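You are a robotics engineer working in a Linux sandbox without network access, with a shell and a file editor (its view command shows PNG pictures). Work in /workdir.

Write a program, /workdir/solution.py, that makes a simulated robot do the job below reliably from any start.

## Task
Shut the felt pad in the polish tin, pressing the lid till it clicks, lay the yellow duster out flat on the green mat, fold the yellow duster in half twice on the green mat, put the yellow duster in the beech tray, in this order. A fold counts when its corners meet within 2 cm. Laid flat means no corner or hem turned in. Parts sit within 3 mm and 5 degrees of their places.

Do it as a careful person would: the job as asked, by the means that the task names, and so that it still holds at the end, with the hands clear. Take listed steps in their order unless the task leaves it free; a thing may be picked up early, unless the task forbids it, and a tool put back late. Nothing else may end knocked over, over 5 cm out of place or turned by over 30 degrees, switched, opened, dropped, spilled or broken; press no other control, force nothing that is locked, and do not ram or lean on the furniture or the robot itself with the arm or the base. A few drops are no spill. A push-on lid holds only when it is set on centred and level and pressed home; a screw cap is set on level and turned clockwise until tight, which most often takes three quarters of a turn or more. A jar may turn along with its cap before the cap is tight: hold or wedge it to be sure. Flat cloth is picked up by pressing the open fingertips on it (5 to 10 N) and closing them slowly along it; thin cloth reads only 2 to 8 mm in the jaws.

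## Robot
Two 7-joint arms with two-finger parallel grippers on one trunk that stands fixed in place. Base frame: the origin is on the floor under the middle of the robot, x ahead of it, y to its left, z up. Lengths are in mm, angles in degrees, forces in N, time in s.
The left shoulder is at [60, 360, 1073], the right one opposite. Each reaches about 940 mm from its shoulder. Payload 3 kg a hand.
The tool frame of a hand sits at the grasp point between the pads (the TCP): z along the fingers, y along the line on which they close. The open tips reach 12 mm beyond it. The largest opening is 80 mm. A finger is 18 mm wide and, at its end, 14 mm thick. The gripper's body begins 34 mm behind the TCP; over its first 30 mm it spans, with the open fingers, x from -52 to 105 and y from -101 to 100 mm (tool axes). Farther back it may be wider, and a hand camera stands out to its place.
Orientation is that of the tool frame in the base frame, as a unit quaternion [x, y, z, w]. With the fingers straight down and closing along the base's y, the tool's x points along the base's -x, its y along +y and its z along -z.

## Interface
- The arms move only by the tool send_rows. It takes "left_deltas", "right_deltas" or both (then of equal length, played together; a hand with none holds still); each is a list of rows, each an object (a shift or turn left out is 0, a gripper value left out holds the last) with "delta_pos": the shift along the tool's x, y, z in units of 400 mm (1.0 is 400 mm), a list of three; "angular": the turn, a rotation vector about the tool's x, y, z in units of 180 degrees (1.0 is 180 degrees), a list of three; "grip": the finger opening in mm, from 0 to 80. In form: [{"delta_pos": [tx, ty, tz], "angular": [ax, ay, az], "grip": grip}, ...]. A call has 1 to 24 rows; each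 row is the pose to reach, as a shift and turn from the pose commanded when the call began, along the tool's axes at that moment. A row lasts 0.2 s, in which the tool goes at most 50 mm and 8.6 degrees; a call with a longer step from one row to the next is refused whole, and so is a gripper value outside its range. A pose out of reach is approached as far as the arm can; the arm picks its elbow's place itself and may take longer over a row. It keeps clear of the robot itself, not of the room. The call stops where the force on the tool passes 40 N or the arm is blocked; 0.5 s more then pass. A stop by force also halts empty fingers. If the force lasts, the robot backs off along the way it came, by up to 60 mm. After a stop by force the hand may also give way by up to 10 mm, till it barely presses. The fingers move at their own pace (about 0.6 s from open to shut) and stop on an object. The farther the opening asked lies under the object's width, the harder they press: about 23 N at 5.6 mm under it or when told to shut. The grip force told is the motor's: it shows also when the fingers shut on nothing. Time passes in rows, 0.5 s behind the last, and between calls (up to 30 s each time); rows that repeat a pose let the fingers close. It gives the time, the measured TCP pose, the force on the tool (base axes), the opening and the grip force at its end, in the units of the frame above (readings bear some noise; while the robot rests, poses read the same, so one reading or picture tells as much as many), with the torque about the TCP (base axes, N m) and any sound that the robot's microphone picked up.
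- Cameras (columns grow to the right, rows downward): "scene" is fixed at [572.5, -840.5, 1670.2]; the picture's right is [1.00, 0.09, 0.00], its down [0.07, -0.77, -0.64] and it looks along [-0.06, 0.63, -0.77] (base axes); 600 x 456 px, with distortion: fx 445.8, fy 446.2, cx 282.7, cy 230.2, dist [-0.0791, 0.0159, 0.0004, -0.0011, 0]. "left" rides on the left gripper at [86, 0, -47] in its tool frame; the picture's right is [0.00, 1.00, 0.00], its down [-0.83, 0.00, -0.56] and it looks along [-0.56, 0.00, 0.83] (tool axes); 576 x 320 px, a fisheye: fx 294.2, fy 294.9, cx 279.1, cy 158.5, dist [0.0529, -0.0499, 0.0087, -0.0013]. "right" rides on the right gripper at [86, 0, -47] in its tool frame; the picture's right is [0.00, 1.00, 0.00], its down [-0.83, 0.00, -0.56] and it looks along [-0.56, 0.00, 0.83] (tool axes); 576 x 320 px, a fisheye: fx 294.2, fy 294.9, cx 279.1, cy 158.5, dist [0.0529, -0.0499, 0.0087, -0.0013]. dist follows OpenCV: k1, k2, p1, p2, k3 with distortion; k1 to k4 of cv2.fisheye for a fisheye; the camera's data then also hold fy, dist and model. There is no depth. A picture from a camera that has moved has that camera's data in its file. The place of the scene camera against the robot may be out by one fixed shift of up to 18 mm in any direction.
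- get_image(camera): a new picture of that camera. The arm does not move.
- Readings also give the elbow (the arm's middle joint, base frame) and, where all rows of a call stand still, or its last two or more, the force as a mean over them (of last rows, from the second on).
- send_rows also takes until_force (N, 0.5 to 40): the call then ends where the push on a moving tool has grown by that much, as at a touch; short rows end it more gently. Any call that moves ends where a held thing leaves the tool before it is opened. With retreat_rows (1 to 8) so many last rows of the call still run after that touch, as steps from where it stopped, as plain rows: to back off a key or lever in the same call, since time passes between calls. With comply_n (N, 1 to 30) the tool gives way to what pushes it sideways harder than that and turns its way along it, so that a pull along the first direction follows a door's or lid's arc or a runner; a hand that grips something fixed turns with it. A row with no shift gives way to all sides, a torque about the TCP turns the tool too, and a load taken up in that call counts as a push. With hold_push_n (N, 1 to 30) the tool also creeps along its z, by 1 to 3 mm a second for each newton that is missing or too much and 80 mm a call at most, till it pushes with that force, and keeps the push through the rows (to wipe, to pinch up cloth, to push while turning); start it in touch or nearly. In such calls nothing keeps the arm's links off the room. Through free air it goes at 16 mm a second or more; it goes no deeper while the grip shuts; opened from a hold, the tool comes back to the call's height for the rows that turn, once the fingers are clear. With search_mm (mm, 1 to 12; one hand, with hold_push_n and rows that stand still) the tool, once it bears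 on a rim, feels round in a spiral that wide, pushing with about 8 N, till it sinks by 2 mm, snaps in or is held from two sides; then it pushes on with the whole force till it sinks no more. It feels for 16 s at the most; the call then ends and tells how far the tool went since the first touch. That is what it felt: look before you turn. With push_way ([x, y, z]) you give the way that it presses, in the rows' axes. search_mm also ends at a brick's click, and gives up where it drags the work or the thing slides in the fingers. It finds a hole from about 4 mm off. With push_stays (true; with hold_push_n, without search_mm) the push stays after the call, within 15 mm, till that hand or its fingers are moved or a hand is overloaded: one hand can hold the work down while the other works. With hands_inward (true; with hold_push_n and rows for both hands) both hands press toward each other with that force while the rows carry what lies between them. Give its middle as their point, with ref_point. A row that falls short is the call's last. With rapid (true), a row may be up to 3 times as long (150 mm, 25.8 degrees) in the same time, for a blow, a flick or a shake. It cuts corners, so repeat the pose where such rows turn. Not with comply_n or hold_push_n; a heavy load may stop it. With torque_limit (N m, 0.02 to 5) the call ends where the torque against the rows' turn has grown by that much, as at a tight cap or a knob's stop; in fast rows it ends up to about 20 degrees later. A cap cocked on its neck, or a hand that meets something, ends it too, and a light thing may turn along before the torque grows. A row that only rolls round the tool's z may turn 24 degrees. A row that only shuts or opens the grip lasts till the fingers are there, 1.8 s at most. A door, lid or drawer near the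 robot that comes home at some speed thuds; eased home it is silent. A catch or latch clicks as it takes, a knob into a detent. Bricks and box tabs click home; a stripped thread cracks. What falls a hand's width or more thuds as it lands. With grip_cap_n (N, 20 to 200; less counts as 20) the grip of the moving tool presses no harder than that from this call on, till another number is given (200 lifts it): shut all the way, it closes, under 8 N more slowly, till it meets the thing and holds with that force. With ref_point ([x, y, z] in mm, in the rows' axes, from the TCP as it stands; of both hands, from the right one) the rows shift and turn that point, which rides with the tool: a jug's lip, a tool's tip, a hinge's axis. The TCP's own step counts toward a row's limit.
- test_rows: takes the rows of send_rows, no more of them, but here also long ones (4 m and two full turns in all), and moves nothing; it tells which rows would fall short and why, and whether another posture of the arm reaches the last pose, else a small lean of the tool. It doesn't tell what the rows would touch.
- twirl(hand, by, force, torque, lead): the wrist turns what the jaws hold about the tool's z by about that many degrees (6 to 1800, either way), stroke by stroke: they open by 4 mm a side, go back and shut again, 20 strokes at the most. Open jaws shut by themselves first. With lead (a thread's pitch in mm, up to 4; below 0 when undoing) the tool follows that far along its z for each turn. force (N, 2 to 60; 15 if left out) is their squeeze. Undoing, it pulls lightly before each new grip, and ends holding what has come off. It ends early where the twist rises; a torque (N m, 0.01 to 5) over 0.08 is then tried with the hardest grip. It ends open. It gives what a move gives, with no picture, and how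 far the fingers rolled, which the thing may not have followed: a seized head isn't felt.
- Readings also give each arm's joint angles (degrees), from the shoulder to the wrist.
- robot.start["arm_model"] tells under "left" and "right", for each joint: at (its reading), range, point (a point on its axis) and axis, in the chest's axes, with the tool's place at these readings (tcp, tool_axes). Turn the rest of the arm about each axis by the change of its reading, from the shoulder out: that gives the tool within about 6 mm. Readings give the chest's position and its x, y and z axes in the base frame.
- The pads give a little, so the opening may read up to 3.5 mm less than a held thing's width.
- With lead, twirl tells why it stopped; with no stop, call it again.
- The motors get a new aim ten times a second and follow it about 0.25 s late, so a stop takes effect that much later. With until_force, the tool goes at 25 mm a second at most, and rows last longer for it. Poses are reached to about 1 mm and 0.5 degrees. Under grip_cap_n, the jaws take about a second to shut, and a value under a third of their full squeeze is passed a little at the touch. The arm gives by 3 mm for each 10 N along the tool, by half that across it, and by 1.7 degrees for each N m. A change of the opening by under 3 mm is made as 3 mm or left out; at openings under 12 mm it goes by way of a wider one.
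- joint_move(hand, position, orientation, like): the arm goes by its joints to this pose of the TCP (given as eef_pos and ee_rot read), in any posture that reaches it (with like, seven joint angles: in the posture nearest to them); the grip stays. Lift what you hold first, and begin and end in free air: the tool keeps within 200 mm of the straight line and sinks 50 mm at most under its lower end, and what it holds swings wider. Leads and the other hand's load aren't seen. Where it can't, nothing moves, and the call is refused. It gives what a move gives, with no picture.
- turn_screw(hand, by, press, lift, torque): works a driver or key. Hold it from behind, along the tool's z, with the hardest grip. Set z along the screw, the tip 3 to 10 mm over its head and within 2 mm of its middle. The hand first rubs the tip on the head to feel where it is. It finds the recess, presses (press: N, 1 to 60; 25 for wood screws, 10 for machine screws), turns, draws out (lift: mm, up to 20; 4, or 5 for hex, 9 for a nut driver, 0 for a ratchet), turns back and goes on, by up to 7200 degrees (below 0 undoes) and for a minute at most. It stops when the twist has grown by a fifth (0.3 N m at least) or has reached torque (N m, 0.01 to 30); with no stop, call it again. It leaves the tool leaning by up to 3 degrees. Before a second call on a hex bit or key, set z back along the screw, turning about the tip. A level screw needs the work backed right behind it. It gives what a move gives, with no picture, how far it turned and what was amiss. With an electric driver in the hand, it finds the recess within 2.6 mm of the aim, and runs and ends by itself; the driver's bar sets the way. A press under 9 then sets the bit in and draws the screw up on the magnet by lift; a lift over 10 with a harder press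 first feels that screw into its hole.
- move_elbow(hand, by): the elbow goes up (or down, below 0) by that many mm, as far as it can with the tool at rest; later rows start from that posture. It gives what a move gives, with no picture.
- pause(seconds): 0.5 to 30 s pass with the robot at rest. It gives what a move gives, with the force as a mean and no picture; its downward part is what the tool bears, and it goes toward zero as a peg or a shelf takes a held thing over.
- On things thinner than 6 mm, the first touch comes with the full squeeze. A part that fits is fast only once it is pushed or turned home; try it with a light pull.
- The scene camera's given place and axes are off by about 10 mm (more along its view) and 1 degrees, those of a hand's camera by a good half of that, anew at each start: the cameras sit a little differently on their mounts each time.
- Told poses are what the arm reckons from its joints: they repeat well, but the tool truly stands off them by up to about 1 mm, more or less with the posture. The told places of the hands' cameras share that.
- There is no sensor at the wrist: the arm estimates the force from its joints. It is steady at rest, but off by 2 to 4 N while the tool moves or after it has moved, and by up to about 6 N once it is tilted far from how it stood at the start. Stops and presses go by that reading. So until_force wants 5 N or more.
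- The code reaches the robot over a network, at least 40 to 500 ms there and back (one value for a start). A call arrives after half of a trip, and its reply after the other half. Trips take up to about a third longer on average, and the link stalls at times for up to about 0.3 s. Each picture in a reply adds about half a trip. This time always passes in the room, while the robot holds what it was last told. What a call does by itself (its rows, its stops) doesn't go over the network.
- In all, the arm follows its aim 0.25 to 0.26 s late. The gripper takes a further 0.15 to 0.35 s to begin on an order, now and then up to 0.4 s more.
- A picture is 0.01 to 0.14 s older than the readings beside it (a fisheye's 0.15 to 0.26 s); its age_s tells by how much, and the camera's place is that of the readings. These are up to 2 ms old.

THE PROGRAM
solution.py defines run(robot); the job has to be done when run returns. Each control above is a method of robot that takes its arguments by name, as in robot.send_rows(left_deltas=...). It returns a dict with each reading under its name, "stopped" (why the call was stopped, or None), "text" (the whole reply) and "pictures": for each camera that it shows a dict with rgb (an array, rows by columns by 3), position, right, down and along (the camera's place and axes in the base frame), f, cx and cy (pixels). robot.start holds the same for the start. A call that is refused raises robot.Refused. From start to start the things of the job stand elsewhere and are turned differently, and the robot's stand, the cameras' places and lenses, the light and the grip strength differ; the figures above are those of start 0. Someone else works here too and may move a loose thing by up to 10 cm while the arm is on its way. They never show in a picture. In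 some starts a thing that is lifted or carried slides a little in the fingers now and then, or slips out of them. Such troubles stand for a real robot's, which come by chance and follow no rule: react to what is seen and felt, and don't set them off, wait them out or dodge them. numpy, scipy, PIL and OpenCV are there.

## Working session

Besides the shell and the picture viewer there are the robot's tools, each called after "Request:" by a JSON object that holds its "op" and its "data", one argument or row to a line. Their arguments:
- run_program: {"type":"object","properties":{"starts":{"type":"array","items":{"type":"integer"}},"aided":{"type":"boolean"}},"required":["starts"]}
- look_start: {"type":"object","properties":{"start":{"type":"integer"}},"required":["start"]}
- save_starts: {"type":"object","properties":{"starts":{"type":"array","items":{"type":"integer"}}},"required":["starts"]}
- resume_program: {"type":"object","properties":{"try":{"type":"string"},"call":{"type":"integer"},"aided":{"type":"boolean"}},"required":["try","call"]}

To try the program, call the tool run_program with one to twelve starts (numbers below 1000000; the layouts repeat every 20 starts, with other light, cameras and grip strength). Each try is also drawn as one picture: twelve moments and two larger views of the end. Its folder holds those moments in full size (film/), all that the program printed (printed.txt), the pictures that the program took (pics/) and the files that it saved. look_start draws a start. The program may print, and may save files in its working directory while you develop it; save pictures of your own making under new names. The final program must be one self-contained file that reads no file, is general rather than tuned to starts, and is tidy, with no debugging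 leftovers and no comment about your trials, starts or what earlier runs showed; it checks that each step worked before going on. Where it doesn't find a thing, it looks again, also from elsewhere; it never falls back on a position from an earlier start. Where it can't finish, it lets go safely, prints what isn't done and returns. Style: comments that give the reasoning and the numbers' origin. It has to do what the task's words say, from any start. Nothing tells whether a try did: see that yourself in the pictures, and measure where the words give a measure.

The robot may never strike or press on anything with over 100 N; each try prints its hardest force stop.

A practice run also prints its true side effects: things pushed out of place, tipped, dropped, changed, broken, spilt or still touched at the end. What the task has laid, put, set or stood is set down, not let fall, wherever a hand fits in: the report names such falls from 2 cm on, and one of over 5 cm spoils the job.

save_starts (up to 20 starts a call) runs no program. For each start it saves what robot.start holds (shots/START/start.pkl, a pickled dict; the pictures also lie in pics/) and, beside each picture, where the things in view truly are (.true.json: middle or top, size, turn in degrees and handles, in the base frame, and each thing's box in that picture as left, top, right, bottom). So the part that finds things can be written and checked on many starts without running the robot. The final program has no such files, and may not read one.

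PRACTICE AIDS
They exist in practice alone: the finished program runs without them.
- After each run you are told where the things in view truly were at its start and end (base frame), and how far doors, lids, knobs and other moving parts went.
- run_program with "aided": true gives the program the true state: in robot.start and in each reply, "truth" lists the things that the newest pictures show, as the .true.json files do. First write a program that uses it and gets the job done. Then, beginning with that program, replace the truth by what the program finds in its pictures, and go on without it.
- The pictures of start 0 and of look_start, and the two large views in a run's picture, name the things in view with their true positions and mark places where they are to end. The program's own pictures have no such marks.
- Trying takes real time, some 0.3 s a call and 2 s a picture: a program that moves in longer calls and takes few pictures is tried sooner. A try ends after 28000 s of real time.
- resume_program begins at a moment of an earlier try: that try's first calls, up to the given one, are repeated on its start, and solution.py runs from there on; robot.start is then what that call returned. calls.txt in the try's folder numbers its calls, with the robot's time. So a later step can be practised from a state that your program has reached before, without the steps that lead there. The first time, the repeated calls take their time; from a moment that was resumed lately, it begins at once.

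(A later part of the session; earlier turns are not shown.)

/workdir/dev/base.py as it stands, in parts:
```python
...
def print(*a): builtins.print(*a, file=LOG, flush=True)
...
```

Request:
{"op": "run_program", "data": {
  "starts": [346,352,353,354,355,356,357,358,359,360,361,362]
}}

```text
start 346: the program ran to its end; ended at 533 s after 330 calls; force stops 0; side effects: none; picture: runs/093_start346/film.png
truly, at the start (base frame, mm): polish tin middle [787.0, -346.0, 760.0], turned 105.0 degrees; felt pad middle [702.0, -526.0, 749.0], turned -6.0 degrees; red tin lid middle [543.0, -532.0, 748.0], turned 169.0 degrees; yellow duster middle [516.0, 184.0, 765.0], its own corners [[393.0, 129.0, 761.0], [346.0, 195.0, 761.0], [642.0, 242.0, 773.0], [688.0, 169.0, 761.0]], 37% lying open; green mat top [538.0, -100.0, 740.0], turned -90.0 degrees; beech tray top [520.0, -327.0, 746.0], turned -94.0 degrees; beech tray middle [520.0, -327.0, 753.0], turned -94.0 degrees; polished walnut board middle [509.0, 154.0, 750.0], turned -97.0 degrees; raised ash panel middle [563.0, 385.0, 808.0], turned -90.0 degrees; raised ash panel middle [633.0, 385.0, 808.0], turned -90.0 degrees; oak end rail middle [418.0, 360.0, 750.0], turned -91.0 degrees
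truly, at the end (base frame, mm): polish tin middle [789.0, -346.0, 760.0], turned 105.0 degrees; red tin lid middle [789.0, -346.0, 778.0], turned 170.0 degrees; yellow duster middle [510.0, -333.0, 751.0], its own corners [[429.0, -392.0, 752.0], [423.0, -390.0, 750.0], [423.0, -395.0, 749.0], [427.0, -393.0, 747.0]], 27% lying open; green mat top [538.0, -100.0, 740.0], turned -90.0 degrees; beech tray top [518.0, -327.0, 746.0], turned -94.0 degrees; polished walnut board middle [509.0, 154.0, 750.0], turned -97.0 degrees; raised ash panel middle [563.0, 385.0, 808.0], turned -90.0 degrees; oak end rail middle [418.0, 360.0, 750.0], turned -91.0 degrees; raised ash panel middle [633.0, 385.0, 808.0], turned -90.0 degrees; oak double grooved rail middle [418.0, 430.0, 750.0], turned -88.0 degrees; beech tray middle [518.0, -327.0, 753.0], turned -94.0 degrees; oak end rail middle [418.0, 500.0, 750.0], turned -85.0 degrees
Done.

start 352: the program ran to its end; ended at 501 s after 335 calls; force stops 0; side effects: none; picture: runs/093_start352/film.png
truly, at the start (base frame, mm): polish tin middle [669.0, -341.0, 760.0], turned -66.0 degrees; felt pad middle [711.0, -244.0, 749.0], turned 4.0 degrees; red tin lid middle [874.0, -262.0, 748.0], turned 30.0 degrees; yellow duster middle [575.0, 294.0, 764.0], its own corners [[454.0, 234.0, 761.0], [405.0, 297.0, 760.0], [698.0, 359.0, 764.0], [747.0, 288.0, 761.0]], 38% lying open; green mat top [588.0, 0.0, 740.0], turned -90.0 degrees; beech tray top [491.0, -263.0, 746.0], turned -92.0 degrees; beech tray middle [491.0, -263.0, 753.0], turned -92.0 degrees; polished walnut board middle [594.0, 248.0, 750.0], turned -95.0 degrees; raised ash panel middle [613.0, 485.0, 808.0], turned -90.0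 degrees; oak end rail middle [468.0, 460.0, 750.0], turned -91.0 degrees; raised ash panel middle [683.0, 485.0, 808.0], turned -90.0 degrees
truly, at the end (base frame, mm): polish tin middle [671.0, -341.0, 760.0], turned -66.0 degrees; red tin lid middle [671.0, -341.0, 778.0], turned 30.0 degrees; yellow duster middle [484.0, -259.0, 751.0], its own corners [[413.0, -332.0, 752.0], [409.0, -331.0, 750.0], [406.0, -333.0, 748.0], [409.0, -326.0, 747.0]], 28% lying open; green mat top [588.0, 0.0, 740.0], turned -90.0 degrees; beech tray top [490.0, -262.0, 746.0], turned -93.0 degrees; polished walnut board middle [594.0, 248.0, 750.0], turned -95.0 degrees; oak end rail middle [468.0, 460.0, 750.0], turned -91.0 degrees; raised ash panel middle [613.0, 485.0, 808.0], turned -90.0 degrees; beech tray middle [490.0, -262.0, 753.0], turned -93.0 degrees; raised ash panel middle [683.0, 485.0, 808.0], turned -90.0 degrees; oak double grooved rail middle [468.0, 530.0, 750.0], turned -88.0 degrees; oak end rail middle [468.0, 600.0, 750.0], turned -85.0 degrees
Done.

start 353: the program ran to its end; ended at 535 s after 333 calls; force stops 0; side effects: none; picture: runs/093_start353/film.png
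truly, at the start (base frame, mm): polish tin middle [580.0, -451.0, 760.0], turned 165.0 degrees; felt pad middle [788.0, -269.0, 749.0], turned -94.0 degrees; red tin lid middle [877.0, -367.0, 748.0], turned -45.0 degrees; yellow duster middle [579.0, 232.0, 765.0], its own corners [[457.0, 172.0, 761.0], [407.0, 235.0, 761.0], [701.0, 296.0, 774.0], [750.0, 225.0, 758.0]], 37% lying open; green mat top [588.0, -50.0, 740.0], turned -90.0 degrees; beech tray top [590.0, -268.0, 746.0], turned -90.0 degrees; polished walnut board middle [553.0, 268.0, 750.0], turned -90.0 degrees; raised ash panel middle [683.0, 435.0, 808.0], turned -90.0 degrees; raised ash panel middle [613.0, 435.0, 808.0], turned -90.0 degrees; oak end rail middle [468.0, 410.0, 750.0], turned -91.0 degrees
truly, at the end (base frame, mm): polish tin middle [581.0, -451.0, 760.0], turned 164.0 degrees; red tin lid middle [581.0, -451.0, 778.0], turned -44.0 degrees; yellow duster middle [589.0, -271.0, 751.0], its own corners [[516.0, -342.0, 752.0], [512.0, -339.0, 750.0], [511.0, -342.0, 748.0], [514.0, -342.0, 747.0]], 26% lying open; green mat top [588.0, -50.0, 740.0], turned -90.0 degrees; beech tray top [589.0, -269.0, 746.0], turned -90.0 degrees; polished walnut board middle [553.0, 268.0, 750.0], turned -90.0 degrees; raised ash panel middle [613.0, 435.0, 808.0], turned -90.0 degrees; oak end rail middle [468.0, 410.0, 750.0], turned -91.0 degrees; raised ash panel middle [683.0, 435.0, 808.0], turned -90.0 degrees; oak double grooved rail middle [468.0, 480.0, 750.0], turned -88.0 degrees; beech tray middle [589.0, -269.0, 753.0], turned -90.0 degrees; oak end rail middle [468.0, 550.0, 750.0], turned -85.0 degrees
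Done.

start 354: the program ran to its end; ended at 558 s after 320 calls; force stops 0; side effects: none; picture: runs/093_start354/film.png
truly, at the start (base frame, mm): polish tin middle [737.0, -305.0, 760.0], turned -6.0 degrees; felt pad middle [654.0, -307.0, 749.0], turned 3.0 degrees; red tin lid middle [792.0, -419.0, 748.0], turned -10.0 degrees; yellow duster middle [570.0, 237.0, 758.0], its own corners [[451.0, 179.0, 760.0], [400.0, 233.0, 741.0], [691.0, 304.0, 763.0], [742.0, 235.0, 761.0]], 36% lying open; green mat top [588.0, -50.0, 740.0], turned -90.0 degrees; beech tray top [493.0, -393.0, 746.0], turned -88.0 degrees; polished walnut board middle [652.0, 173.0, 750.0], turned -73.0 degrees; beech tray middle [493.0, -393.0, 753.0], turned -88.0 degrees; raised ash panel middle [613.0, 435.0, 808.0], turned -90.0 degrees; raised ash panel middle [683.0, 435.0, 808.0], turned -90.0 degrees; oak end rail middle [468.0, 410.0, 750.0], turned -91.0 degrees
truly, at the end (base frame, mm): polish tin middle [740.0, -303.0, 760.0], turned -5.0 degrees; red tin lid middle [740.0, -303.0, 778.0], turned -3.0 degrees; yellow duster middle [492.0, -395.0, 751.0], its own corners [[428.0, -476.0, 752.0], [424.0, -472.0, 751.0], [423.0, -475.0, 749.0], [424.0, -472.0, 747.0]], 27% lying open; green mat top [588.0, -50.0, 740.0], turned -90.0 degrees; beech tray top [494.0, -395.0, 746.0], turned -88.0 degrees; polished walnut board middle [650.0, 205.0, 750.0], turned -81.0 degrees; oak end rail middle [468.0, 410.0, 750.0], turned -91.0 degrees; raised ash panel middle [613.0, 435.0, 808.0], turned -90.0 degrees; beech tray middle [494.0, -395.0, 753.0], turned -88.0 degrees; raised ash panel middle [683.0, 435.0, 808.0], turned -90.0 degrees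; oak double grooved rail middle [468.0, 480.0, 750.0], turned -88.0 degrees
Done.

start 355: the program ran to its end; ended at 240 s after 168 calls; force stops 0; side effects: none; picture: runs/093_start355/film.png
truly, at the start (base frame, mm): polish tin middle [742.0, -420.0, 760.0], turned 54.0 degrees; felt pad middle [679.0, -532.0, 749.0], turned -67.0 degrees; red tin lid middle [745.0, -298.0, 748.0], turned -9.0 degrees; yellow duster middle [474.0, 195.0, 761.0], its own corners [[357.0, 127.0, 761.0], [303.0, 185.0, 761.0], [592.0, 265.0, 748.0], [645.0, 203.0, 760.0]], 37% lying open; green mat top [488.0, -100.0, 740.0], turned -90.0 degrees; beech tray top [456.0, -313.0, 746.0], turned -101.0 degrees; polished walnut board middle [459.0, 125.0, 750.0], turned -84.0 degrees; raised ash panel middle [513.0, 385.0, 808.0], turned -90.0 degrees; raised ash panel middle [583.0, 385.0, 808.0], turned -90.0 degrees; oak end rail middle [368.0, 360.0, 750.0], turned -91.0 degrees
truly, at the end (base frame, mm): polish tin middle [743.0, -420.0, 760.0], turned 55.0 degrees; red tin lid middle [743.0, -420.0, 778.0], turned -9.0 degrees; yellow duster middle [502.0, -134.0, 743.0], its own corners [[358.0, 13.0, 741.0], [632.0, 23.0, 743.0], [634.0, -284.0, 742.0], [356.0, -286.0, 741.0]], 91% lying open; green mat top [488.0, -100.0, 740.0], turned -90.0 degrees; beech tray top [456.0, -439.0, 746.0], turned -90.0 degrees; beech tray middle [456.0, -439.0, 753.0], turned -90.0 degrees; polished walnut board middle [461.0, 142.0, 750.0], turned -87.0 degrees; raised ash panel middle [583.0, 385.0, 808.0], turned -90.0 degrees; raised ash panel middle [513.0, 385.0, 808.0], turned -90.0 degrees
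Stopped: a place is out of reach. Not done: lay the duster flat, fold it once, fold it again, put it in the tray, put back what was moved aside.
Could not tidy up: a place is out of reach.

start 356: the program ran to its end; ended at 526 s after 324 calls; force stops 0; side effects: none; picture: runs/093_start356/film.png
truly, at the start (base frame, mm): polish tin middle [648.0, -216.0, 760.0], turned -13.0 degrees; felt pad middle [780.0, -264.0, 749.0], turned -86.0 degrees; red tin lid middle [673.0, -340.0, 748.0], turned -44.0 degrees; yellow duster middle [518.0, 284.0, 759.0], its own corners [[402.0, 223.0, 741.0], [348.0, 290.0, 741.0], [641.0, 346.0, 773.0], [689.0, 274.0, 761.0]], 37% lying open; green mat top [538.0, 0.0, 740.0], turned -90.0 degrees; beech tray top [455.0, -246.0, 746.0], turned -99.0 degrees; polished walnut board middle [660.0, 306.0, 750.0], turned -95.0 degrees; beech tray middle [455.0, -246.0, 753.0], turned -99.0 degrees; raised ash panel middle [563.0, 485.0, 808.0], turned -90.0 degrees; raised ash panel middle [633.0, 485.0, 808.0], turned -90.0 degrees; oak end rail middle [418.0, 460.0, 750.0], turned -91.0 degrees
truly, at the end (base frame, mm): polish tin middle [648.0, -215.0, 760.0], turned -13.0 degrees; red tin lid middle [648.0, -215.0, 778.0], turned -41.0 degrees; yellow duster middle [448.0, -246.0, 754.0], its own corners [[370.0, -301.0, 751.0], [370.0, -301.0, 749.0], [370.0, -304.0, 748.0], [375.0, -300.0, 747.0]], 24% lying open; green mat top [538.0, 0.0, 740.0], turned -90.0 degrees; beech tray top [456.0, -246.0, 746.0], turned -99.0 degrees; raised ash panel middle [563.0, 485.0, 808.0], turned -90.0 degrees; polished walnut board middle [660.0, 306.0, 750.0], turned -95.0 degrees; oak end rail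 middle [418.0, 460.0, 750.0], turned -91.0 degrees; raised ash panel middle [633.0, 485.0, 808.0], turned -90.0 degrees; beech tray middle [456.0, -246.0, 753.0], turned -99.0 degrees; oak double grooved rail middle [418.0, 530.0, 750.0], turned -88.0 degrees; oak end rail middle [418.0, 600.0, 750.0], turned -85.0 degrees
Done.

start 357: the program ran to its end; ended at 497 s after 332 calls; force stops 0; side effects: none; picture: runs/093_start357/film.png
truly, at the start (base frame, mm): polish tin middle [813.0, -56.0, 760.0], turned 125.0 degrees; felt pad middle [731.0, -190.0, 749.0], turned -73.0 degrees; red tin lid middle [673.0, -357.0, 748.0], turned 119.0 degrees; yellow duster middle [567.0, 391.0, 764.0], its own corners [[447.0, 329.0, 761.0], [397.0, 391.0, 761.0], [690.0, 456.0, 773.0], [740.0, 387.0, 761.0]], 38% lying open; green mat top [588.0, 100.0, 740.0], turned -90.0 degrees; beech tray top [522.0, -141.0, 746.0], turned -108.0 degrees; beech tray middle [522.0, -141.0, 753.0], turned -108.0 degrees; polished walnut board middle [573.0, 358.0, 750.0], turned -75.0 degrees; raised ash panel middle [613.0, 585.0, 808.0], turned -90.0 degrees; raised ash panel middle [683.0, 585.0, 808.0], turned -90.0 degrees; oak end rail middle [468.0, 560.0, 750.0], turned -91.0 degrees
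truly, at the end (base frame, mm): polish tin middle [813.0, -56.0, 760.0], turned 125.0 degrees; red tin lid middle [813.0, -56.0, 778.0], turned 122.0 degrees; yellow duster middle [521.0, -139.0, 751.0], its own corners [[429.0, -185.0, 751.0], [427.0, -182.0, 750.0], [424.0, -182.0, 749.0], [430.0, -178.0, 747.0]], 27% lying open; green mat top [588.0, 100.0, 740.0], turned -90.0 degrees; beech tray top [521.0, -140.0, 746.0], turned -108.0 degrees; polished walnut board middle [573.0, 367.0, 750.0], turned -77.0 degrees; oak end rail middle [468.0, 560.0, 750.0], turned -91.0 degrees; raised ash panel middle [613.0, 585.0, 808.0], turned -90.0 degrees; raised ash panel middle [683.0, 585.0, 808.0], turned -90.0 degrees; beech tray middle [521.0, -140.0, 753.0], turned -108.0 degrees; oak double grooved rail middle [468.0, 630.0, 750.0], turned -88.0 degrees; oak end rail middle [468.0, 700.0, 750.0], turned -85.0 degrees
Done.

start 358: the program ran to its end; ended at 547 s after 354 calls; force stops 0; side effects: none; picture: runs/093_start358/film.png
truly, at the start (base frame, mm): polish tin middle [766.0, -279.0, 760.0], turned -110.0 degrees; felt pad middle [866.0, -290.0, 749.0], turned 103.0 degrees; red tin lid middle [770.0, -467.0, 748.0], turned -6.0 degrees; yellow duster middle [572.0, 242.0, 764.0], its own corners [[452.0, 181.0, 761.0], [408.0, 244.0, 743.0], [694.0, 308.0, 773.0], [744.0, 237.0, 761.0]], 37% lying open; green mat top [588.0, -50.0, 740.0], turned -90.0 degrees; beech tray top [537.0, -312.0, 746.0], turned -89.0 degrees; beech tray middle [537.0, -312.0, 753.0], turned -89.0 degrees; polished walnut board middle [618.0, 251.0, 750.0], turned -80.0 degrees; raised ash panel middle [613.0, 435.0, 808.0], turned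 -90.0 degrees; raised ash panel middle [683.0, 435.0, 808.0], turned -90.0 degrees; oak end rail middle [468.0, 410.0, 750.0], turned -91.0 degrees; oak double grooved rail middle [468.0, 480.0, 750.0], turned -88.0 degrees
truly, at the end (base frame, mm): polish tin middle [762.0, -276.0, 760.0], turned -110.0 degrees; red tin lid middle [762.0, -276.0, 778.0], turned -11.0 degrees; yellow duster middle [540.0, -314.0, 751.0], its own corners [[471.0, -389.0, 752.0], [466.0, -388.0, 750.0], [461.0, -386.0, 749.0], [463.0, -381.0, 747.0]], 27% lying open; green mat top [588.0, -50.0, 740.0], turned -90.0 degrees; beech tray top [537.0, -312.0, 746.0], turned -89.0 degrees; polished walnut board middle [618.0, 251.0, 750.0], turned -80.0 degrees; oak end rail middle [468.0, 410.0, 750.0], turned -91.0 degrees; raised ash panel middle [613.0, 435.0, 808.0], turned -90.0 degrees; beech tray middle [537.0, -312.0, 753.0], turned -89.0 degrees; raised ash panel middle [683.0, 435.0, 808.0], turned -90.0 degrees; oak double grooved rail middle [468.0, 480.0, 750.0], turned -88.0 degrees; oak end rail middle [468.0, 550.0, 750.0], turned -85.0 degrees
Trying again: the lid is not in the jaws.
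Done.

start 359: the program ran to its end; ended at 578 s after 330 calls; force stops 0; side effects: none; picture: runs/093_start359/film.png
truly, at the start (base frame, mm): polish tin middle [762.0, -146.0, 760.0], turned -77.0 degrees; felt pad middle [617.0, -244.0, 749.0], turned 105.0 degrees; red tin lid middle [609.0, -365.0, 748.0], turned -1.0 degrees; yellow duster middle [522.0, 333.0, 764.0], its own corners [[398.0, 279.0, 761.0], [357.0, 342.0, 741.0], [648.0, 390.0, 773.0], [694.0, 318.0, 761.0]], 36% lying open; green mat top [538.0, 50.0, 740.0], turned -90.0 degrees; beech tray top [443.0, -186.0, 746.0], turned -94.0 degrees; polished walnut board middle [586.0, 320.0, 750.0], turned -105.0 degrees; raised ash panel middle [563.0, 535.0, 808.0], turned -90.0 degrees; raised ash panel middle [633.0, 535.0, 808.0], turned -90.0 degrees; beech tray middle [443.0, -186.0, 753.0], turned -94.0 degrees; oak end rail middle [418.0, 510.0, 750.0], turned -91.0 degrees; oak double grooved rail middle [418.0, 580.0, 750.0], turned -88.0 degrees
truly, at the end (base frame, mm): polish tin middle [764.0, -146.0, 760.0], turned -77.0 degrees; red tin lid middle [764.0, -146.0, 778.0], turned -15.0 degrees; yellow duster middle [445.0, -190.0, 751.0], its own corners [[366.0, -257.0, 751.0], [365.0, -255.0, 750.0], [364.0, -255.0, 749.0], [364.0, -254.0, 747.0]], 27% lying open; green mat top [538.0, 50.0, 740.0], turned -90.0 degrees; beech tray top [443.0, -188.0, 746.0], turned -94.0 degrees; polished walnut board middle [586.0, 320.0, 750.0], turned -105.0 degrees; raised ash panel middle [563.0, 535.0, 808.0], turned -90.0 degrees; oak end rail middle [418.0, 510.0, 750.0], turned -91.0 degrees; raised ash panel middle [633.0, 535.0, 808.0], turned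 -90.0 degrees; beech tray middle [443.0, -188.0, 753.0], turned -94.0 degrees; oak double grooved rail middle [418.0, 580.0, 750.0], turned -88.0 degrees; oak end rail middle [418.0, 650.0, 750.0], turned -85.0 degrees
Done.

start 360: the program ran to its end; ended at 627 s after 316 calls; force stops 0; side effects: none; picture: runs/093_start360/film.png
truly, at the start (base frame, mm): polish tin middle [829.0, -362.0, 760.0], turned -110.0 degrees; felt pad middle [712.0, -320.0, 749.0], turned -162.0 degrees; red tin lid middle [707.0, -505.0, 748.0], turned 169.0 degrees; yellow duster middle [519.0, 265.0, 761.0], its own corners [[399.0, 204.0, 761.0], [348.0, 266.0, 761.0], [642.0, 328.0, 749.0], [691.0, 262.0, 761.0]], 37% lying open; green mat top [538.0, -50.0, 740.0], turned -90.0 degrees; beech tray top [441.0, -396.0, 746.0], turned -89.0 degrees; beech tray middle [441.0, -396.0, 753.0], turned -89.0 degrees; polished walnut board middle [527.0, 191.0, 750.0], turned -87.0 degrees; raised ash panel middle [633.0, 435.0, 808.0], turned -90.0 degrees; raised ash panel middle [563.0, 435.0, 808.0], turned -90.0 degrees
truly, at the end (base frame, mm): polish tin middle [832.0, -361.0, 760.0], turned -110.0 degrees; red tin lid middle [832.0, -361.0, 778.0], turned 172.0 degrees; yellow duster middle [442.0, -400.0, 751.0], its own corners [[367.0, -470.0, 752.0], [361.0, -468.0, 750.0], [363.0, -470.0, 749.0], [366.0, -468.0, 747.0]], 27% lying open; green mat top [538.0, -50.0, 740.0], turned -90.0 degrees; beech tray top [441.0, -398.0, 746.0], turned -89.0 degrees; polished walnut board middle [527.0, 191.0, 750.0], turned -87.0 degrees; raised ash panel middle [563.0, 435.0, 808.0], turned -90.0 degrees; oak end rail middle [418.0, 410.0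, 750.0], turned -91.0 degrees; raised ash panel middle [633.0, 435.0, 808.0], turned -90.0 degrees; beech tray middle [441.0, -398.0, 753.0], turned -89.0 degrees; oak double grooved rail middle [418.0, 480.0, 750.0], turned -88.0 degrees
Done.

start 361: the program ran to its end; ended at 551 s after 345 calls; force stops 0; side effects: none; picture: runs/093_start361/film.png
truly, at the start (base frame, mm): polish tin middle [684.0, -244.0, 760.0], turned 18.0 degrees; felt pad middle [670.0, -432.0, 749.0], turned -178.0 degrees; red tin lid middle [686.0, -353.0, 748.0], turned 117.0 degrees; yellow duster middle [523.0, 222.0, 765.0], its own corners [[390.0, 195.0, 761.0], [358.0, 270.0, 761.0], [658.0, 253.0, 774.0], [687.0, 171.0, 761.0]], 37% lying open; green mat top [488.0, 0.0, 740.0], turned -90.0 degrees; beech tray top [422.0, -323.0, 746.0], turned -76.0 degrees; beech tray middle [422.0, -323.0, 753.0], turned -76.0 degrees; polished walnut board middle [523.0, 223.0, 750.0], turned -103.0 degrees; raised ash panel middle [583.0, 485.0, 808.0], turned -90.0 degrees; raised ash panel middle [513.0, 485.0, 808.0], turned -90.0 degrees
truly, at the end (base frame, mm): polish tin middle [685.0, -245.0, 760.0], turned 19.0 degrees; red tin lid middle [685.0, -245.0, 778.0], turned 127.0 degrees; yellow duster middle [423.0, -323.0, 751.0], its own corners [[376.0, -413.0, 752.0], [372.0, -414.0, 751.0], [370.0, -416.0, 748.0], [371.0, -409.0, 747.0]], 27% lying open; green mat top [488.0, 0.0, 740.0], turned -90.0 degrees; beech tray top [424.0, -323.0, 746.0], turned -76.0 degrees; polished walnut board middle [522.0, 247.0, 750.0], turned -97.0 degrees; raised ash panel middle [513.0, 485.0, 808.0], turned -90.0 degrees; beech tray middle [424.0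, -323.0, 753.0], turned -76.0 degrees; raised ash panel middle [583.0, 485.0, 808.0], turned -90.0 degrees; oak end rail middle [368.0, 460.0, 750.0], turned -91.0 degrees; oak double grooved rail middle [368.0, 530.0, 750.0], turned -88.0 degrees
Trying again: a move was stopped (stopped in row 2 (right hand): the held thing left the tool; the commanded pose is now the measured one).
Done.

start 362: the program ran to its end; ended at 557 s after 325 calls; force stops 0; side effects: none; picture: runs/093_start362/film.png
truly, at the start (base frame, mm): polish tin middle [648.0, -238.0, 760.0], turned -177.0 degrees; felt pad middle [789.0, -361.0, 749.0], turned 129.0 degrees; red tin lid middle [788.0, -214.0, 748.0], turned 75.0 degrees; yellow duster middle [517.0, 312.0, 758.0], its own corners [[400.0, 253.0, 743.0], [348.0, 318.0, 741.0], [640.0, 371.0, 746.0], [684.0, 299.0, 744.0]], 36% lying open; green mat top [538.0, 0.0, 740.0], turned -90.0 degrees; beech tray top [462.0, -288.0, 746.0], turned -80.0 degrees; polished walnut board middle [607.0, 222.0, 750.0], turned -108.0 degrees; raised ash panel middle [563.0, 485.0, 808.0], turned -90.0 degrees; oak end rail middle [418.0, 460.0, 750.0], turned -91.0 degrees; raised ash panel middle [633.0, 485.0, 808.0], turned -90.0 degrees
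truly, at the end (base frame, mm): polish tin middle [649.0, -237.0, 760.0], turned -177.0 degrees; red tin lid middle [649.0, -237.0, 778.0], turned 77.0 degrees; yellow duster middle [465.0, -284.0, 751.0], its own corners [[402.0, -365.0, 752.0], [398.0, -363.0, 750.0], [398.0, -369.0, 749.0], [399.0, -363.0, 747.0]], 27% lying open; green mat top [538.0, 0.0, 740.0], turned -90.0 degrees; beech tray top [461.0, -287.0, 746.0], turned -80.0 degrees; polished walnut board middle [607.0, 255.0, 750.0], turned -100.0 degrees; raised ash panel middle [563.0, 485.0, 808.0], turned -90.0 degrees; oak end rail middle [418.0, 460.0, 750.0], turned -91.0 degrees; raised ash panel middle [633.0, 485.0, 808.0], turned -90.0 degrees; beech tray middle [461.0, -287.0, 753.0], turned -80.0 degrees; oak double grooved rail middle [418.0, 530.0, 750.0], turned -88.0 degrees
Done.
```

```bash
cd /workdir && tail -n 16 runs/093_start355/calls.txt | cut -c1-600; cat fin/b_robot.py; cat fin/a_head.py
```

```text
153 209.9 s get_image
154 214.4 s send_rows
155 215.9 s send_rows
156 222.1 s send_rows
157 223.2 s send_rows
158 227.6 s send_rows
159 229.6 s send_rows
160 232.5 s send_rows
161 233.3 s send_rows
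162 234.2 s send_rows
163 235.1 s send_rows
164 236.3 s send_rows
165 237.6 s send_rows
166 238.5 s send_rows
167 239.3 s send_rows
168 240.2 s send_rows
# ---------------------------------------------------------------- the arms

DOWN = Rotation.from_quat([0, 1, 0, 0])
# Joint angles with the elbow swung outward. From there a hand rolls near the trunk without straightening its wrist.
ELBOW_OUT = [-50, 45, 95, 145, -50, 60, -10]


class Aim(NamedTuple):
    """A pose of a hand, and the opening to have there (None keeps it).

    At yaw 0 the camera is on the robot's side of the fingers. A positive pitch swings the fingers
    toward the camera's side; roll swings them along the line on which they close."""
    at: np.ndarray
    yaw: float
    roll: float = 0.0
    pitch: float = 0.0
    grip: float = None

    def turn(self):
        return Rotation.from_euler('ZXY', self[1:4], degrees=True) * DOWN

    def shifted(self, by):
        return self._replace(at=self.at + by)

    def toward(self, other, share):
        return Aim(*(a + (b - a) * share for a, b in zip(self[:4], other[:4])), other.grip)


def shoulder(hand):
    return np.array([60.0, 360.0 * SIDE[hand], 1073.0])


def spare_reach(hand, aim):
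    """How far the arm is from being stretched out. The wrist lies 207 behind the TCP and 88 toward the
    shoulder, and gets 712 from the shoulder."""
    along = aim.turn().apply(Z)
    out = aim.at - shoulder(hand)
    out -= along * (out @ along)
    return 712 - length(aim.at - 207 * along - 88 * out / length(out) - shoulder(hand))


def within_reach(hand, aim):
    while spare_reach(hand, aim) < 15:
        aim = aim.shifted(5 * unit(shoulder(hand) - aim.at))
    return aim


class Arms:
    """Moves in the base frame. Every call starts from the measured pose, so no error is carried along."""

    def __init__(self, robot):
        self.robot, self.state = robot, robot.start
        self.heard = ''            # the sounds since this was last cleared

    def pose(self, hand):
        at = np.array(self.state[hand + '_eef_pos'], float)
        yaw, roll, pitch = (Rotation.from_quat(self.state[hand + '_ee_rot']) * DOWN.inv()).as_euler('ZXY', degrees=True)
        middle = bearing(at - shoulder(hand)) - 45 * SIDE[hand]      # the middle of the last joint's range
        return Aim(at, middle + wrap(yaw - middle, 360), roll, pitch)

    def opening(self, hand):
        return self.state[hand + '_opening']

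    def play(self, rows, **options):
        """One call; each row maps hands to aims. Returns whether a force ended it; any other stop is an error."""
        for hand in rows[0]:
            start = self.pose(hand)
            back = start.turn().inv()
            options[hand + '_deltas'] = [
                {'delta_pos': list(back.apply(aim.at - start.at) / 400),
                 'angular': list((back * aim.turn()).as_rotvec() / np.pi),
                 **({} if aim.grip is None else {'grip': float(aim.grip)})} for aim in (row[hand] for row in rows)]
        self.state = self.robot.send_rows(**options)
        self.heard += self.state.get('heard') or ''
        stopped = self.state['stopped']
        if stopped and 'the force on the tool' not in stopped:
            raise Stopped(f'a move was stopped ({stopped})')
        return bool(stopped)

    def rows(self, stages, step, turn):
        """Straight lines through the stages, in rows of at most `step` mm and `turn` degrees."""
        rows, last = [], {hand: self.pose(hand) for hand in stages[0]}
        for stage in stages:
            count = int(np.ceil(max(max(length(aim.at - last[hand].at) / step,
                                        length(np.subtract(aim[1:4], last[hand][1:4])) / turn, 1)
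                                    for hand, aim in stage.items())))
            rows += [{hand: last[hand].toward(aim, (i + 1) / count) for hand, aim in stage.items()} for i in range(count)]
            last = stage
        return rows

    def miss(self, stage):
        return max(length(aim.at - self.pose(hand).at) for hand, aim in stage.items())

    def move(self, *stages, step=40.0, turn=7.5, within=3.0):
        """Through free air, to within so many mm of the last stage."""
        rows = self.rows(stages, step, turn)
        while rows:
            # An arm that lags or fell short at the end of a call first catches up with its line.
            rows = self.rows(rows[:1], 45.0, 8.0) + rows[1:]
            if self.play(rows[:24]):
                if self.miss(stages[-1]) > within + 6:
                    raise Stopped('something is in the way')
                return             # a touch at the very end, as of fingertips on the cloth, means that the hand is there
            rows = rows[24:]
        for _ in range(2):
            if self.miss(stages[-1]) > within:
                self.play(self.rows(stages[-1:], 20.0, 4.0)[:24])
        if self.miss(stages[-1]) > within + 6:
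            raise OutOfReach('a place is out of reach')

    def swing(self, hand, aim):
        """By the joints, into a known posture, if there is a way. The hand may sink by 50 mm, so both ends must be high."""
        try:
            self.state = self.robot.joint_move(hand=hand, position=list(aim.at), orientation=list(aim.turn().as_quat()), like=ELBOW_OUT)
        except self.robot.Refused:
            return                 # nothing has moved; the next move shows whether the present posture will do
        if self.state['stopped']:
            raise Stopped(f"a move was stopped ({self.state['stopped']})")

    def fly(self, hand, aim, within):
        """To a high place: first up, then in a straight line or, if the wrist gets stuck on that, by the joints."""
        self.rise(hand, min(aim.at[2], BENCH + 140))
        try:
            self.move({hand: aim}, within=within)
        except OutOfReach:
            self.rise(hand, BENCH + 200)
            self.swing(hand, aim._replace(at=flat(aim.at) + max(aim.at[2], BENCH + 220) * Z))
            self.move({hand: aim}, within=within)

    def rise(self, hand, z):
        pose = self.pose(hand)
        if pose.at[2] < z - 5:
            self.move({hand: pose.shifted((z - pose.at[2]) * Z)}, within=20)

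    def feel(self, stage, force=7):
        """Slowly toward the stage; returns whether something was touched on the way."""
        return self.play(self.rows([stage], 4.0, 4.0), until_force=force)

    def grip(self, hands, opening, cap=40):
        self.state = self.robot.send_rows(**{hand + '_deltas': [{'grip': opening}] for hand in hands}, grip_cap_n=cap)

    def lift(self, hands, by):
        self.move({hand: self.pose(hand).shifted(by * Z) for hand in hands})

    def rest(self, seconds):
        self.state = self.robot.pause(seconds=seconds)

    def shot(self, hand):
        """The fisheyes' pictures are a quarter of a second old, so the arm first comes to rest."""
        self.rest(0.5)
        return self.robot.get_image(camera=hand)['pictures'][hand]


"""Shut the felt pad in the polish tin; lay the duster flat on the mat, fold it twice, put it in the tray.

Everything is located with the two hand cameras, which are first calibrated against the mat's edges.
Lengths are in mm and angles in degrees, in the base frame. The bench and the mat are square to the
robot, with the mat's tray side to the right (-y) and its board side to the left (+y).
"""
from typing import NamedTuple

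import cv2
import numpy as np
from scipy.ndimage import gaussian_filter1d
from scipy.optimize import least_squares
from scipy.spatial.transform import Rotation

# Sizes of the things, as measured on them. Places are never assumed.
BENCH = 740.0                      # height of the bench top; the mat adds nothing measurable
MAT = 420.0, 400.0                 # along x and along y
TRAY_SIDE, TRAY_HIGH, TRAY_WALL, TRAY_FLOOR = 236.0, 26.0, 7.0, 6.0
BOARD, BOARD_HIGH = (360.0, 170.0), 20.0
TIN_RADIUS, TIN_HIGH, TIN_MOUTH, TIN_RED = 28.0, 40.2, 24.8, 26.5   # mouth: inner radius; red: height of the paint
LID_RADIUS, LID_HIGH, SHUT_HIGH = 28.7, 14.5, 44.5                  # shut: height of the tin with its lid home
PAD_RADIUS, PAD_HIGH = 20.0, 15.2
CLOTH = 304.0                      # side of the duster when it lies flat

TIP, FINGER = 12.0, 14.0           # the tips reach this far beyond the TCP and are this thick
HANDS = ('left', 'right')
SIDE = {'left': 1, 'right': -1}
X, Y, Z = np.eye(3)


class Unfinished(Exception):
    """A step could not be completed."""


class Stopped(Unfinished):
    """The robot broke off a move."""


class OutOfReach(Unfinished):
    """An arm could not follow its line."""


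# ---------------------------------------------------------------- geometry

def flat(p):
    return np.array([p[0], p[1], 0.0])


def length(v):
    return float(np.linalg.norm(v))


def unit(v):
    return flat(v) / length(flat(v))


def heading(angle):
    """Level unit vector, or one per angle."""
    a = np.radians(angle)
    return np.stack([np.cos(a), np.sin(a), np.zeros_like(a)], axis=-1)


def bearing(v):
    return float(np.degrees(np.arctan2(v[1], v[0])))


def left_of(v):
    return np.array([-v[1], v[0], 0.0])


def wrap(angle, period):
    return (angle + period / 2) % period - period / 2


class Box:
    """A level rectangle, `long` along its angle and `wide` across it."""

    def __init__(self, centre, angle, long, wide):
        self.centre, self.angle, self.long, self.wide = flat(centre), float(angle), float(long), float(wide)
        self.along, self.across = heading(self.angle), heading(self.angle + 90)

    @classmethod
    def around(cls, points, near=0.0):
        """The smallest box around the points, with its angle within 45 degrees of `near`."""
        centre, size, angle = cv2.minAreaRect(np.float32(points[:, :2]))
        turned = near + wrap(angle - near, 90)
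        swap = round((angle - turned) / 90) % 2
        return cls(centre, turned, size[swap], size[1 - swap])

    def toward(self, other, share):
        return Box(self.centre + (other.centre - self.centre) * share, self.angle + (other.angle - self.angle) * share,
                   self.long, self.wide)

    def corners(self):
        return np.array([self.centre + a * self.long / 2 * self.along + b * self.wide / 2 * self.across
                         for a, b in ((-1, -1), (1, -1), (1, 1), (-1, 1))])

    def gap(self, point):
        """Distance of a point from the box, negative inside it."""
        return -cv2.pointPolygonTest(np.float32(self.corners()[:, :2]), (float(point[0]), float(point[1])), True)

    def rim(self, count=60):
        """Points along the four sides, with their outward normals."""
        corners = self.corners()
        share = np.linspace(0.03, 0.97, count)[:, None]
        sides = list(zip(corners, np.roll(corners, -1, axis=0)))
        return (np.vstack([p + (q - p) * share for p, q in sides]),
                np.vstack([np.tile(-left_of(unit(q - p)), (count, 1)) for p, q in sides]))
```

View /workdir/runs/093_start355/film.png

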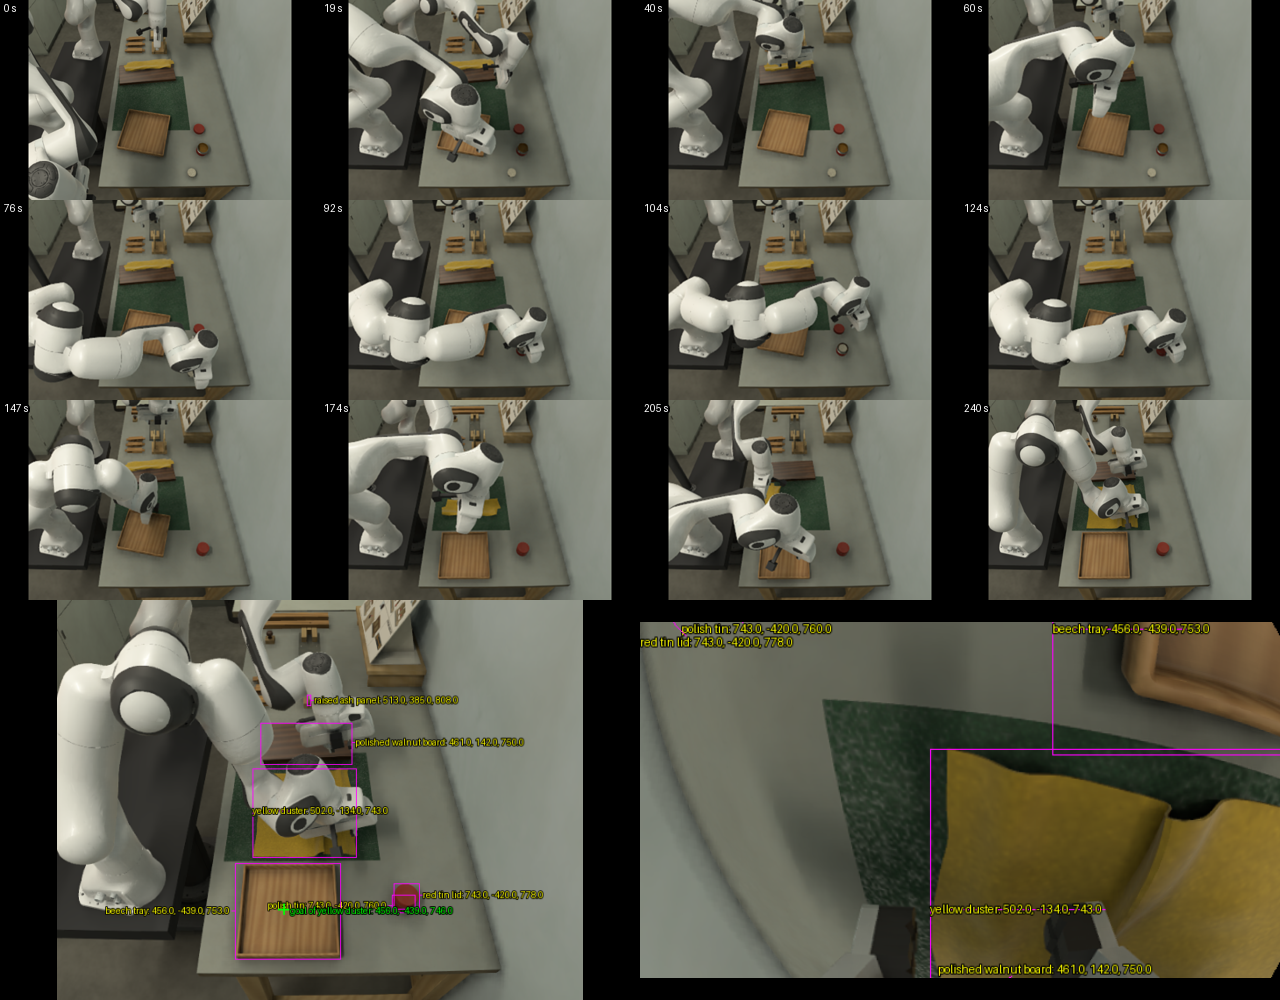

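```bash
cd /workdir && cat dev/res.py; cat dev/shim.py; ls runs/093_start355 runs/093_start355/pics | head -80; sed -n 1,168p runs/093_start355/calls.txt | awk '{print $1,$2,$4}' | grep -v send_rows | tr '\n' ';'
```

```text
"""python dev/res.py 'code' RUN:START:PIC ... : build a solution that resumes with the state saved at those pictures; prints the calls"""
import sys,pickle,os,numpy as np
code=sys.argv[1]; S={}
for a in sys.argv[2:]:
    run,s,n,*k=a.split(':'); d=f'/workdir/runs/{run}_start{s}'
    k=int(k[0]) if k else int([l for l in open(d+'/log.txt') if f'PIC p{int(n):02d}_' in l][0].split()[0][1:])
    t=float([l for l in open(d+'/calls.txt') if l.split()[0]==str(k)][0].split()[1])
    S[t]=pickle.load(open(f'{d}/s{int(n):02d}.pk','rb')); print(f'{run}_start{s} call {k} t={t}')
os.system('cd /workdir; sh dev/mk.sh fin/a_head.py fin/b_robot.py fin/c_vision.py fin/d_job.py dev/shim.py dev/var.py')
open('/workdir/solution.py','a').write(f'\nSTATES = pickle.loads({pickle.dumps(S)!r})\ndef TASK(job):\n    {code}\n')

# ---- development shim: records pictures, truth and calls
import pickle, builtins, sys, traceback
_LOG = open('log.txt', 'w')
def log(*a): builtins.print(*a, file=_LOG, flush=True)
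np.set_printoptions(precision=1, suppress=True, linewidth=170)
def _where():
    fs = [f for f in traceback.extract_stack()[:-2] if f.filename.endswith('solution.py') or 'solution' in f.filename]
    return [f.name for f in fs if f.name not in ('run', '_run', 'shot', 'look', 'play', 'move', 'feel', 'grip', 'lift', 'call', '<module>', 'attempt', 'persist', 'view', 'search', 'step', 'finder', '<lambda>', '<listcomp>', '<dictcomp>', '<genexpr>', '_move', '_play', '_survey')]
def _plain(v): return ('Box', v.__dict__) if isinstance(v, Box) else [_plain(x) for x in v] if isinstance(v, list) else v
class Spy:
    def __init__(s, r): s.r, s.start, s.Refused, s.n, s.k, s.truth = r, r.start, r.Refused, 0, 0, {}; s.note(r.start)
    def note(s, out):
        for t in out.get('truth') or []: s.truth[t['name'] + ('T' if 'top' in t else '')] = t
    def __getattr__(s, name):
        def call(**kw):
            out = getattr(s.r, name)(**kw); s.k += 1; s.note(out); w = _where()
            if name == 'get_image':
                s.n += 1; tag = '-'.join(w[-2:]) or 'x'
                pickle.dump((out['pictures'][kw['camera']], out.get('truth')), open(f'p{s.n:02d}_{tag}.pkl', 'wb'))
                d = s.truth.get('yellow duster')
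                try: pickle.dump({k: _plain(v) for k, v in JOB.__dict__.items() if k not in ('arms', 'held') and not callable(v)}, open(f's{s.n:02d}.pk', 'wb'))
                except Exception as e: log('nostate', e)
                log(f'#{s.k} PIC p{s.n:02d}_{tag}', kw['camera'], d and (np.int_(d['own_corners']).tolist(), d['lies_open'], d['top_z']))
            elif name == 'send_rows':
                hs = [h for h in HANDS if h + '_deltas' in kw]
                log(f"#{s.k} t={out['time']} {'/'.join(w[-2:])} n={len(kw[hs[0] + '_deltas'])}", {k: v for k, v in kw.items() if 'deltas' not in k} or '',
                    *[f"{h[0]} {out[h + '_eef_pos']} F{np.int_(np.round(out[h + '_contact_force'])).tolist()} o{out[h + '_opening']}" + (f" q{np.int_(out[h + '_joint angles']).tolist()}" if {'hook', 'fold_twice', 'put_in_tray'} & set(w[-2:]) else '') for h in hs],
                    out['stopped'] or '', out.get('heard') or '', [l[:150] for l in out['text'].split('\n') if 'reach' in l or 'short' in l] or '')
            elif name == 'joint_move': log(f"#{s.k} joint_move", kw['hand'], np.int_(out[kw['hand'] + '_joint angles']).tolist())
            return out
        return call
_init = Job.__init__
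def _keep(self, robot):
    global JOB
    JOB = self; _init(self, robot)
Job.__init__ = _keep
_run = run
def run(robot):
    global SPY
    SPY = Spy(robot); _run(SPY)
runs/093_start355:
calls.txt
film
film.png
pics
printed.txt
solution.py

runs/093_start355/pics:
000_left.json
000_left.png
000_right.json
000_right.png
000_scene.json
000_scene.png
004_left.json
004_left.png
006_right.json
006_right.png
011_left.json
011_left.png
015_left.json
015_left.png
018_left.json
018_left.png
022_left.json
022_left.png
025_left.json
025_left.png
031_right.json
031_right.png
034_right.json
034_right.png
038_right.json
038_right.png
042_right.json
042_right.png
045_right.json
045_right.png
049_right.json
049_right.png
052_right.json
052_right.png
056_right.json
056_right.png
059_right.json
059_right.png
064_right.json
064_right.png
077_right.json
077_right.png
083_right.json
083_right.png
089_right.json
089_right.png
094_right.json
094_right.png
105_right.json
105_right.png
118_right.json
118_right.png
122_left.json
122_left.png
126_right.json
126_right.png
130_right.json
130_right.png
142_right.json
142_right.png
145_left.json
145_left.png
148_left.json
148_left.png
162_left.json
162_left.png
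166_left.json
166_left.png
182_left.json
182_left.png
2 5.3 pause;3 5.5 get_image;4 6.8 pause;5 7.0 get_image;8 14.3 pause;9 14.5 get_image;11 18.6 pause;12 18.8 get_image;14 22.3 pause;15 22.5 get_image;17 27.0 pause;18 27.2 get_image;20 30.7 pause;21 30.8 get_image;24 39.5 pause;25 39.7 get_image;27 43.9 pause;28 44.1 get_image;30 47.6 pause;31 47.8 get_image;33 52.5 pause;34 52.7 get_image;36 56.8 pause;37 56.9 get_image;39 61.5 pause;40 61.6 get_image;42 64.6 pause;43 64.8 get_image;45 67.0 pause;46 67.1 get_image;48 69.3 pause;49 69.5 get_image;52 75.1 pause;53 75.3 get_image;62 88.2 pause;63 88.3 get_image;67 93.3 pause;68 93.4 get_image;72 98.7 pause;73 98.8 get_image;76 103.6 pause;77 103.8 get_image;86 115.8 pause;87 116.0 get_image;97 129.5 pause;98 129.6 get_image;100 132.6 pause;101 132.8 get_image;104 138.0 pause;105 138.2 get_image;107 140.5 pause;108 140.6 get_image;117 155.6 pause;118 155.7 get_image;120 157.9 pause;121 158.1 get_image;123 160.5 pause;124 160.6 get_image;135 180.7 pause;136 180.8 get_image;138 184.2 pause;139 184.3 get_image;152 209.7 pause;153 209.9 get_image;
```

```bash
cd /workdir && cat > /tmp/h.py <<'E'
import numpy as np
def run(robot):
    s = robot.start
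    print(s['text'][:2500])
    for h in ('left','right'):
        print(h, s[h+'_eef_pos'], s[h+'_joint angles'], s[h+'_elbow'])
    m = s.get('arm_model')
    if m: print([j['range'] for j in m['right']['joints']] if 'joints' in m['right'] else m['right'])
E
cp /tmp/h.py solution.py
```

```text
(no output)
```

Request:
{"op": "resume_program", "data": {
  "try": "093_start355",
  "call": 164
}}

```text
start 355: the program ran to its end; ended at 236 s after 0 calls; force stops 0; side effects: none; picture: runs/094_start355/film.png
truly, at the start (base frame, mm): polish tin middle [742.0, -420.0, 760.0], turned 54.0 degrees; felt pad middle [679.0, -532.0, 749.0], turned -67.0 degrees; red tin lid middle [745.0, -298.0, 748.0], turned -9.0 degrees; yellow duster middle [474.0, 195.0, 761.0], its own corners [[357.0, 127.0, 761.0], [303.0, 185.0, 761.0], [592.0, 265.0, 748.0], [645.0, 203.0, 760.0]], 37% lying open; green mat top [488.0, -100.0, 740.0], turned -90.0 degrees; beech tray top [456.0, -313.0, 746.0], turned -101.0 degrees; polished walnut board middle [459.0, 125.0, 750.0], turned -84.0 degrees; raised ash panel middle [513.0, 385.0, 808.0], turned -90.0 degrees; raised ash panel middle [583.0, 385.0, 808.0], turned -90.0 degrees; oak end rail middle [368.0, 360.0, 750.0], turned -91.0 degrees
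truly, at the end (base frame, mm): polish tin middle [743.0, -420.0, 760.0], turned 55.0 degrees; felt pad middle [744.0, -420.0, 770.0], turned -56.0 degrees; red tin lid middle [743.0, -420.0, 778.0], turned -9.0 degrees; yellow duster middle [502.0, -134.0, 743.0], its own corners [[358.0, 13.0, 741.0], [632.0, 23.0, 743.0], [634.0, -284.0, 742.0], [356.0, -286.0, 741.0]], 91% lying open; green mat top [488.0, -100.0, 740.0], turned -90.0 degrees; beech tray top [456.0, -439.0, 746.0], turned -90.0 degrees; polished walnut board middle [461.0, 142.0, 750.0], turned -87.0 degrees; beech tray middle [456.0, -439.0, 753.0], turned -90.0 degrees; raised ash panel middle [583.0, 385.0, 808.0], turned -90.0 degrees; raised ash panel middle [513.0, 385.0, 808.0], turned -90.0 degrees; oak end rail middle [368.0, 360.0, 750.0], turned -91.0 degrees
time: 236.3
left_eef_pos: [600.8, -11.5, 800.3]
left_ee_rot: [0.704, 0.699, 0.089, 0.092]
left_contact_force: [2.6, -0.3, -2.5]
left_mean force: [2.66, -0.19, -2.43]
left_moment: [-0.03, 0.2, -0.03]
left_opening: 40.2
left_grasp_force: 0.0
left_joint angles: [21.8, 39.2, 12.4, 108.9, -38.9, 24.3, -25.2]
left_elbow: [297.0, 246.0, 1267.0]
right_eef_pos: [598.3, -254.3, 780.4]
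right_ee_rot: [-0.694, 0.696, -0.132, 0.128]
right_contact_force: [0.3, -0.1, -1.5]
right_mean force: [0.19, 0.0, -1.75]
right_moment: [-0.12, -0.13, 0.21]
right_opening: 39.6
right_grasp_force: 0.0
right_joint angles: [-158.4, -32.2, 163.1, 133.0, -46.3, -7.4, -33.9]
right_elbow: [286.9, -296.0, 1298.9]
left joints allow a turn about the tool's z of: [200.0, -210.0]
right joints allow a turn about the tool's z of: [170.0, -190.0]
chest position: [-0.0, -0.0, 1072.8]
chest axes: [[1.0, 0.0, 0.0], [0.0, 1.0, 0.0], [0.0, 0.0, 1.0]]
left [600.8, -11.5, 800.3] [21.8, 39.2, 12.4, 108.9, -38.9, 24.3, -25.2] [297.0, 246.0, 1267.0]
right [598.3, -254.3, 780.4] [-158.4, -32.2, 163.1, 133.0, -46.3, -7.4, -33.9] [286.9, -296.0, 1298.9]
{'at': [-61.22, -17.88, 2.96, 146.9, 1.17, 50.99, -59.13], 'range': [[-164.0, 164.0], [-99.0, 99.0], [-164.0, 164.0], [6.0, 174.0], [-164.0, 164.0], [-33.0, 179.0], [-209.0, 119.0]], 'point': [[60.0, -360.0, 0.0], [60.0, -360.0, 0.0], [13.3, -275.0, 300.7], [54.8, -341.7, 326.0], [235.9, -641.4, 148.3], [235.9, -641.4, 148.3], [281.0, -716.9, 41.2]], 'axis': [[0.0, 0.0, 1.0], [0.8765, 0.4815, 0.0], [-0.1478, 0.269, 0.9517], [0.8516, 0.5239, -0.0159], [0.3985, -0.6668, -0.6298], [0.8584, 0.513, 0.0], [-0.0002, 0.0004, -1.0]], 'slides': [False, False, False, False, False, False, False], 'tcp': [281.0, -716.9, -58.8], 'tool_axes': [[-1.0, 0.0002, 0.0002], [0.0002, 1.0, 0.0004], [-0.0002, 0.0004, -1.0]]}
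```

```bash
cd /workdir && sed -i "s/ if {'hook', 'fold_twice', 'put_in_tray'} \& set(w\[-2:\]) else '')/)/" dev/shim.py && grep -n "joint angles" dev/shim.py | cut -c1-260; sh dev/mk.sh fin/a_head.py fin/b_robot.py fin/c_vision.py fin/d_job.py dev/shim.py; python -c "import ast;ast.parse(open('solution.py').read())"
```

```text
28:                    *[f"{h[0]} {out[h + '_eef_pos']} F{np.int_(np.round(out[h + '_contact_force'])).tolist()} o{out[h + '_opening']}" + (f" q{np.int_(out[h + '_joint angles']).tolist()}") for h in hs],
30:            elif name == 'joint_move': log(f"#{s.k} joint_move", kw['hand'], np.int_(out[kw['hand'] + '_joint angles']).tolist())
```

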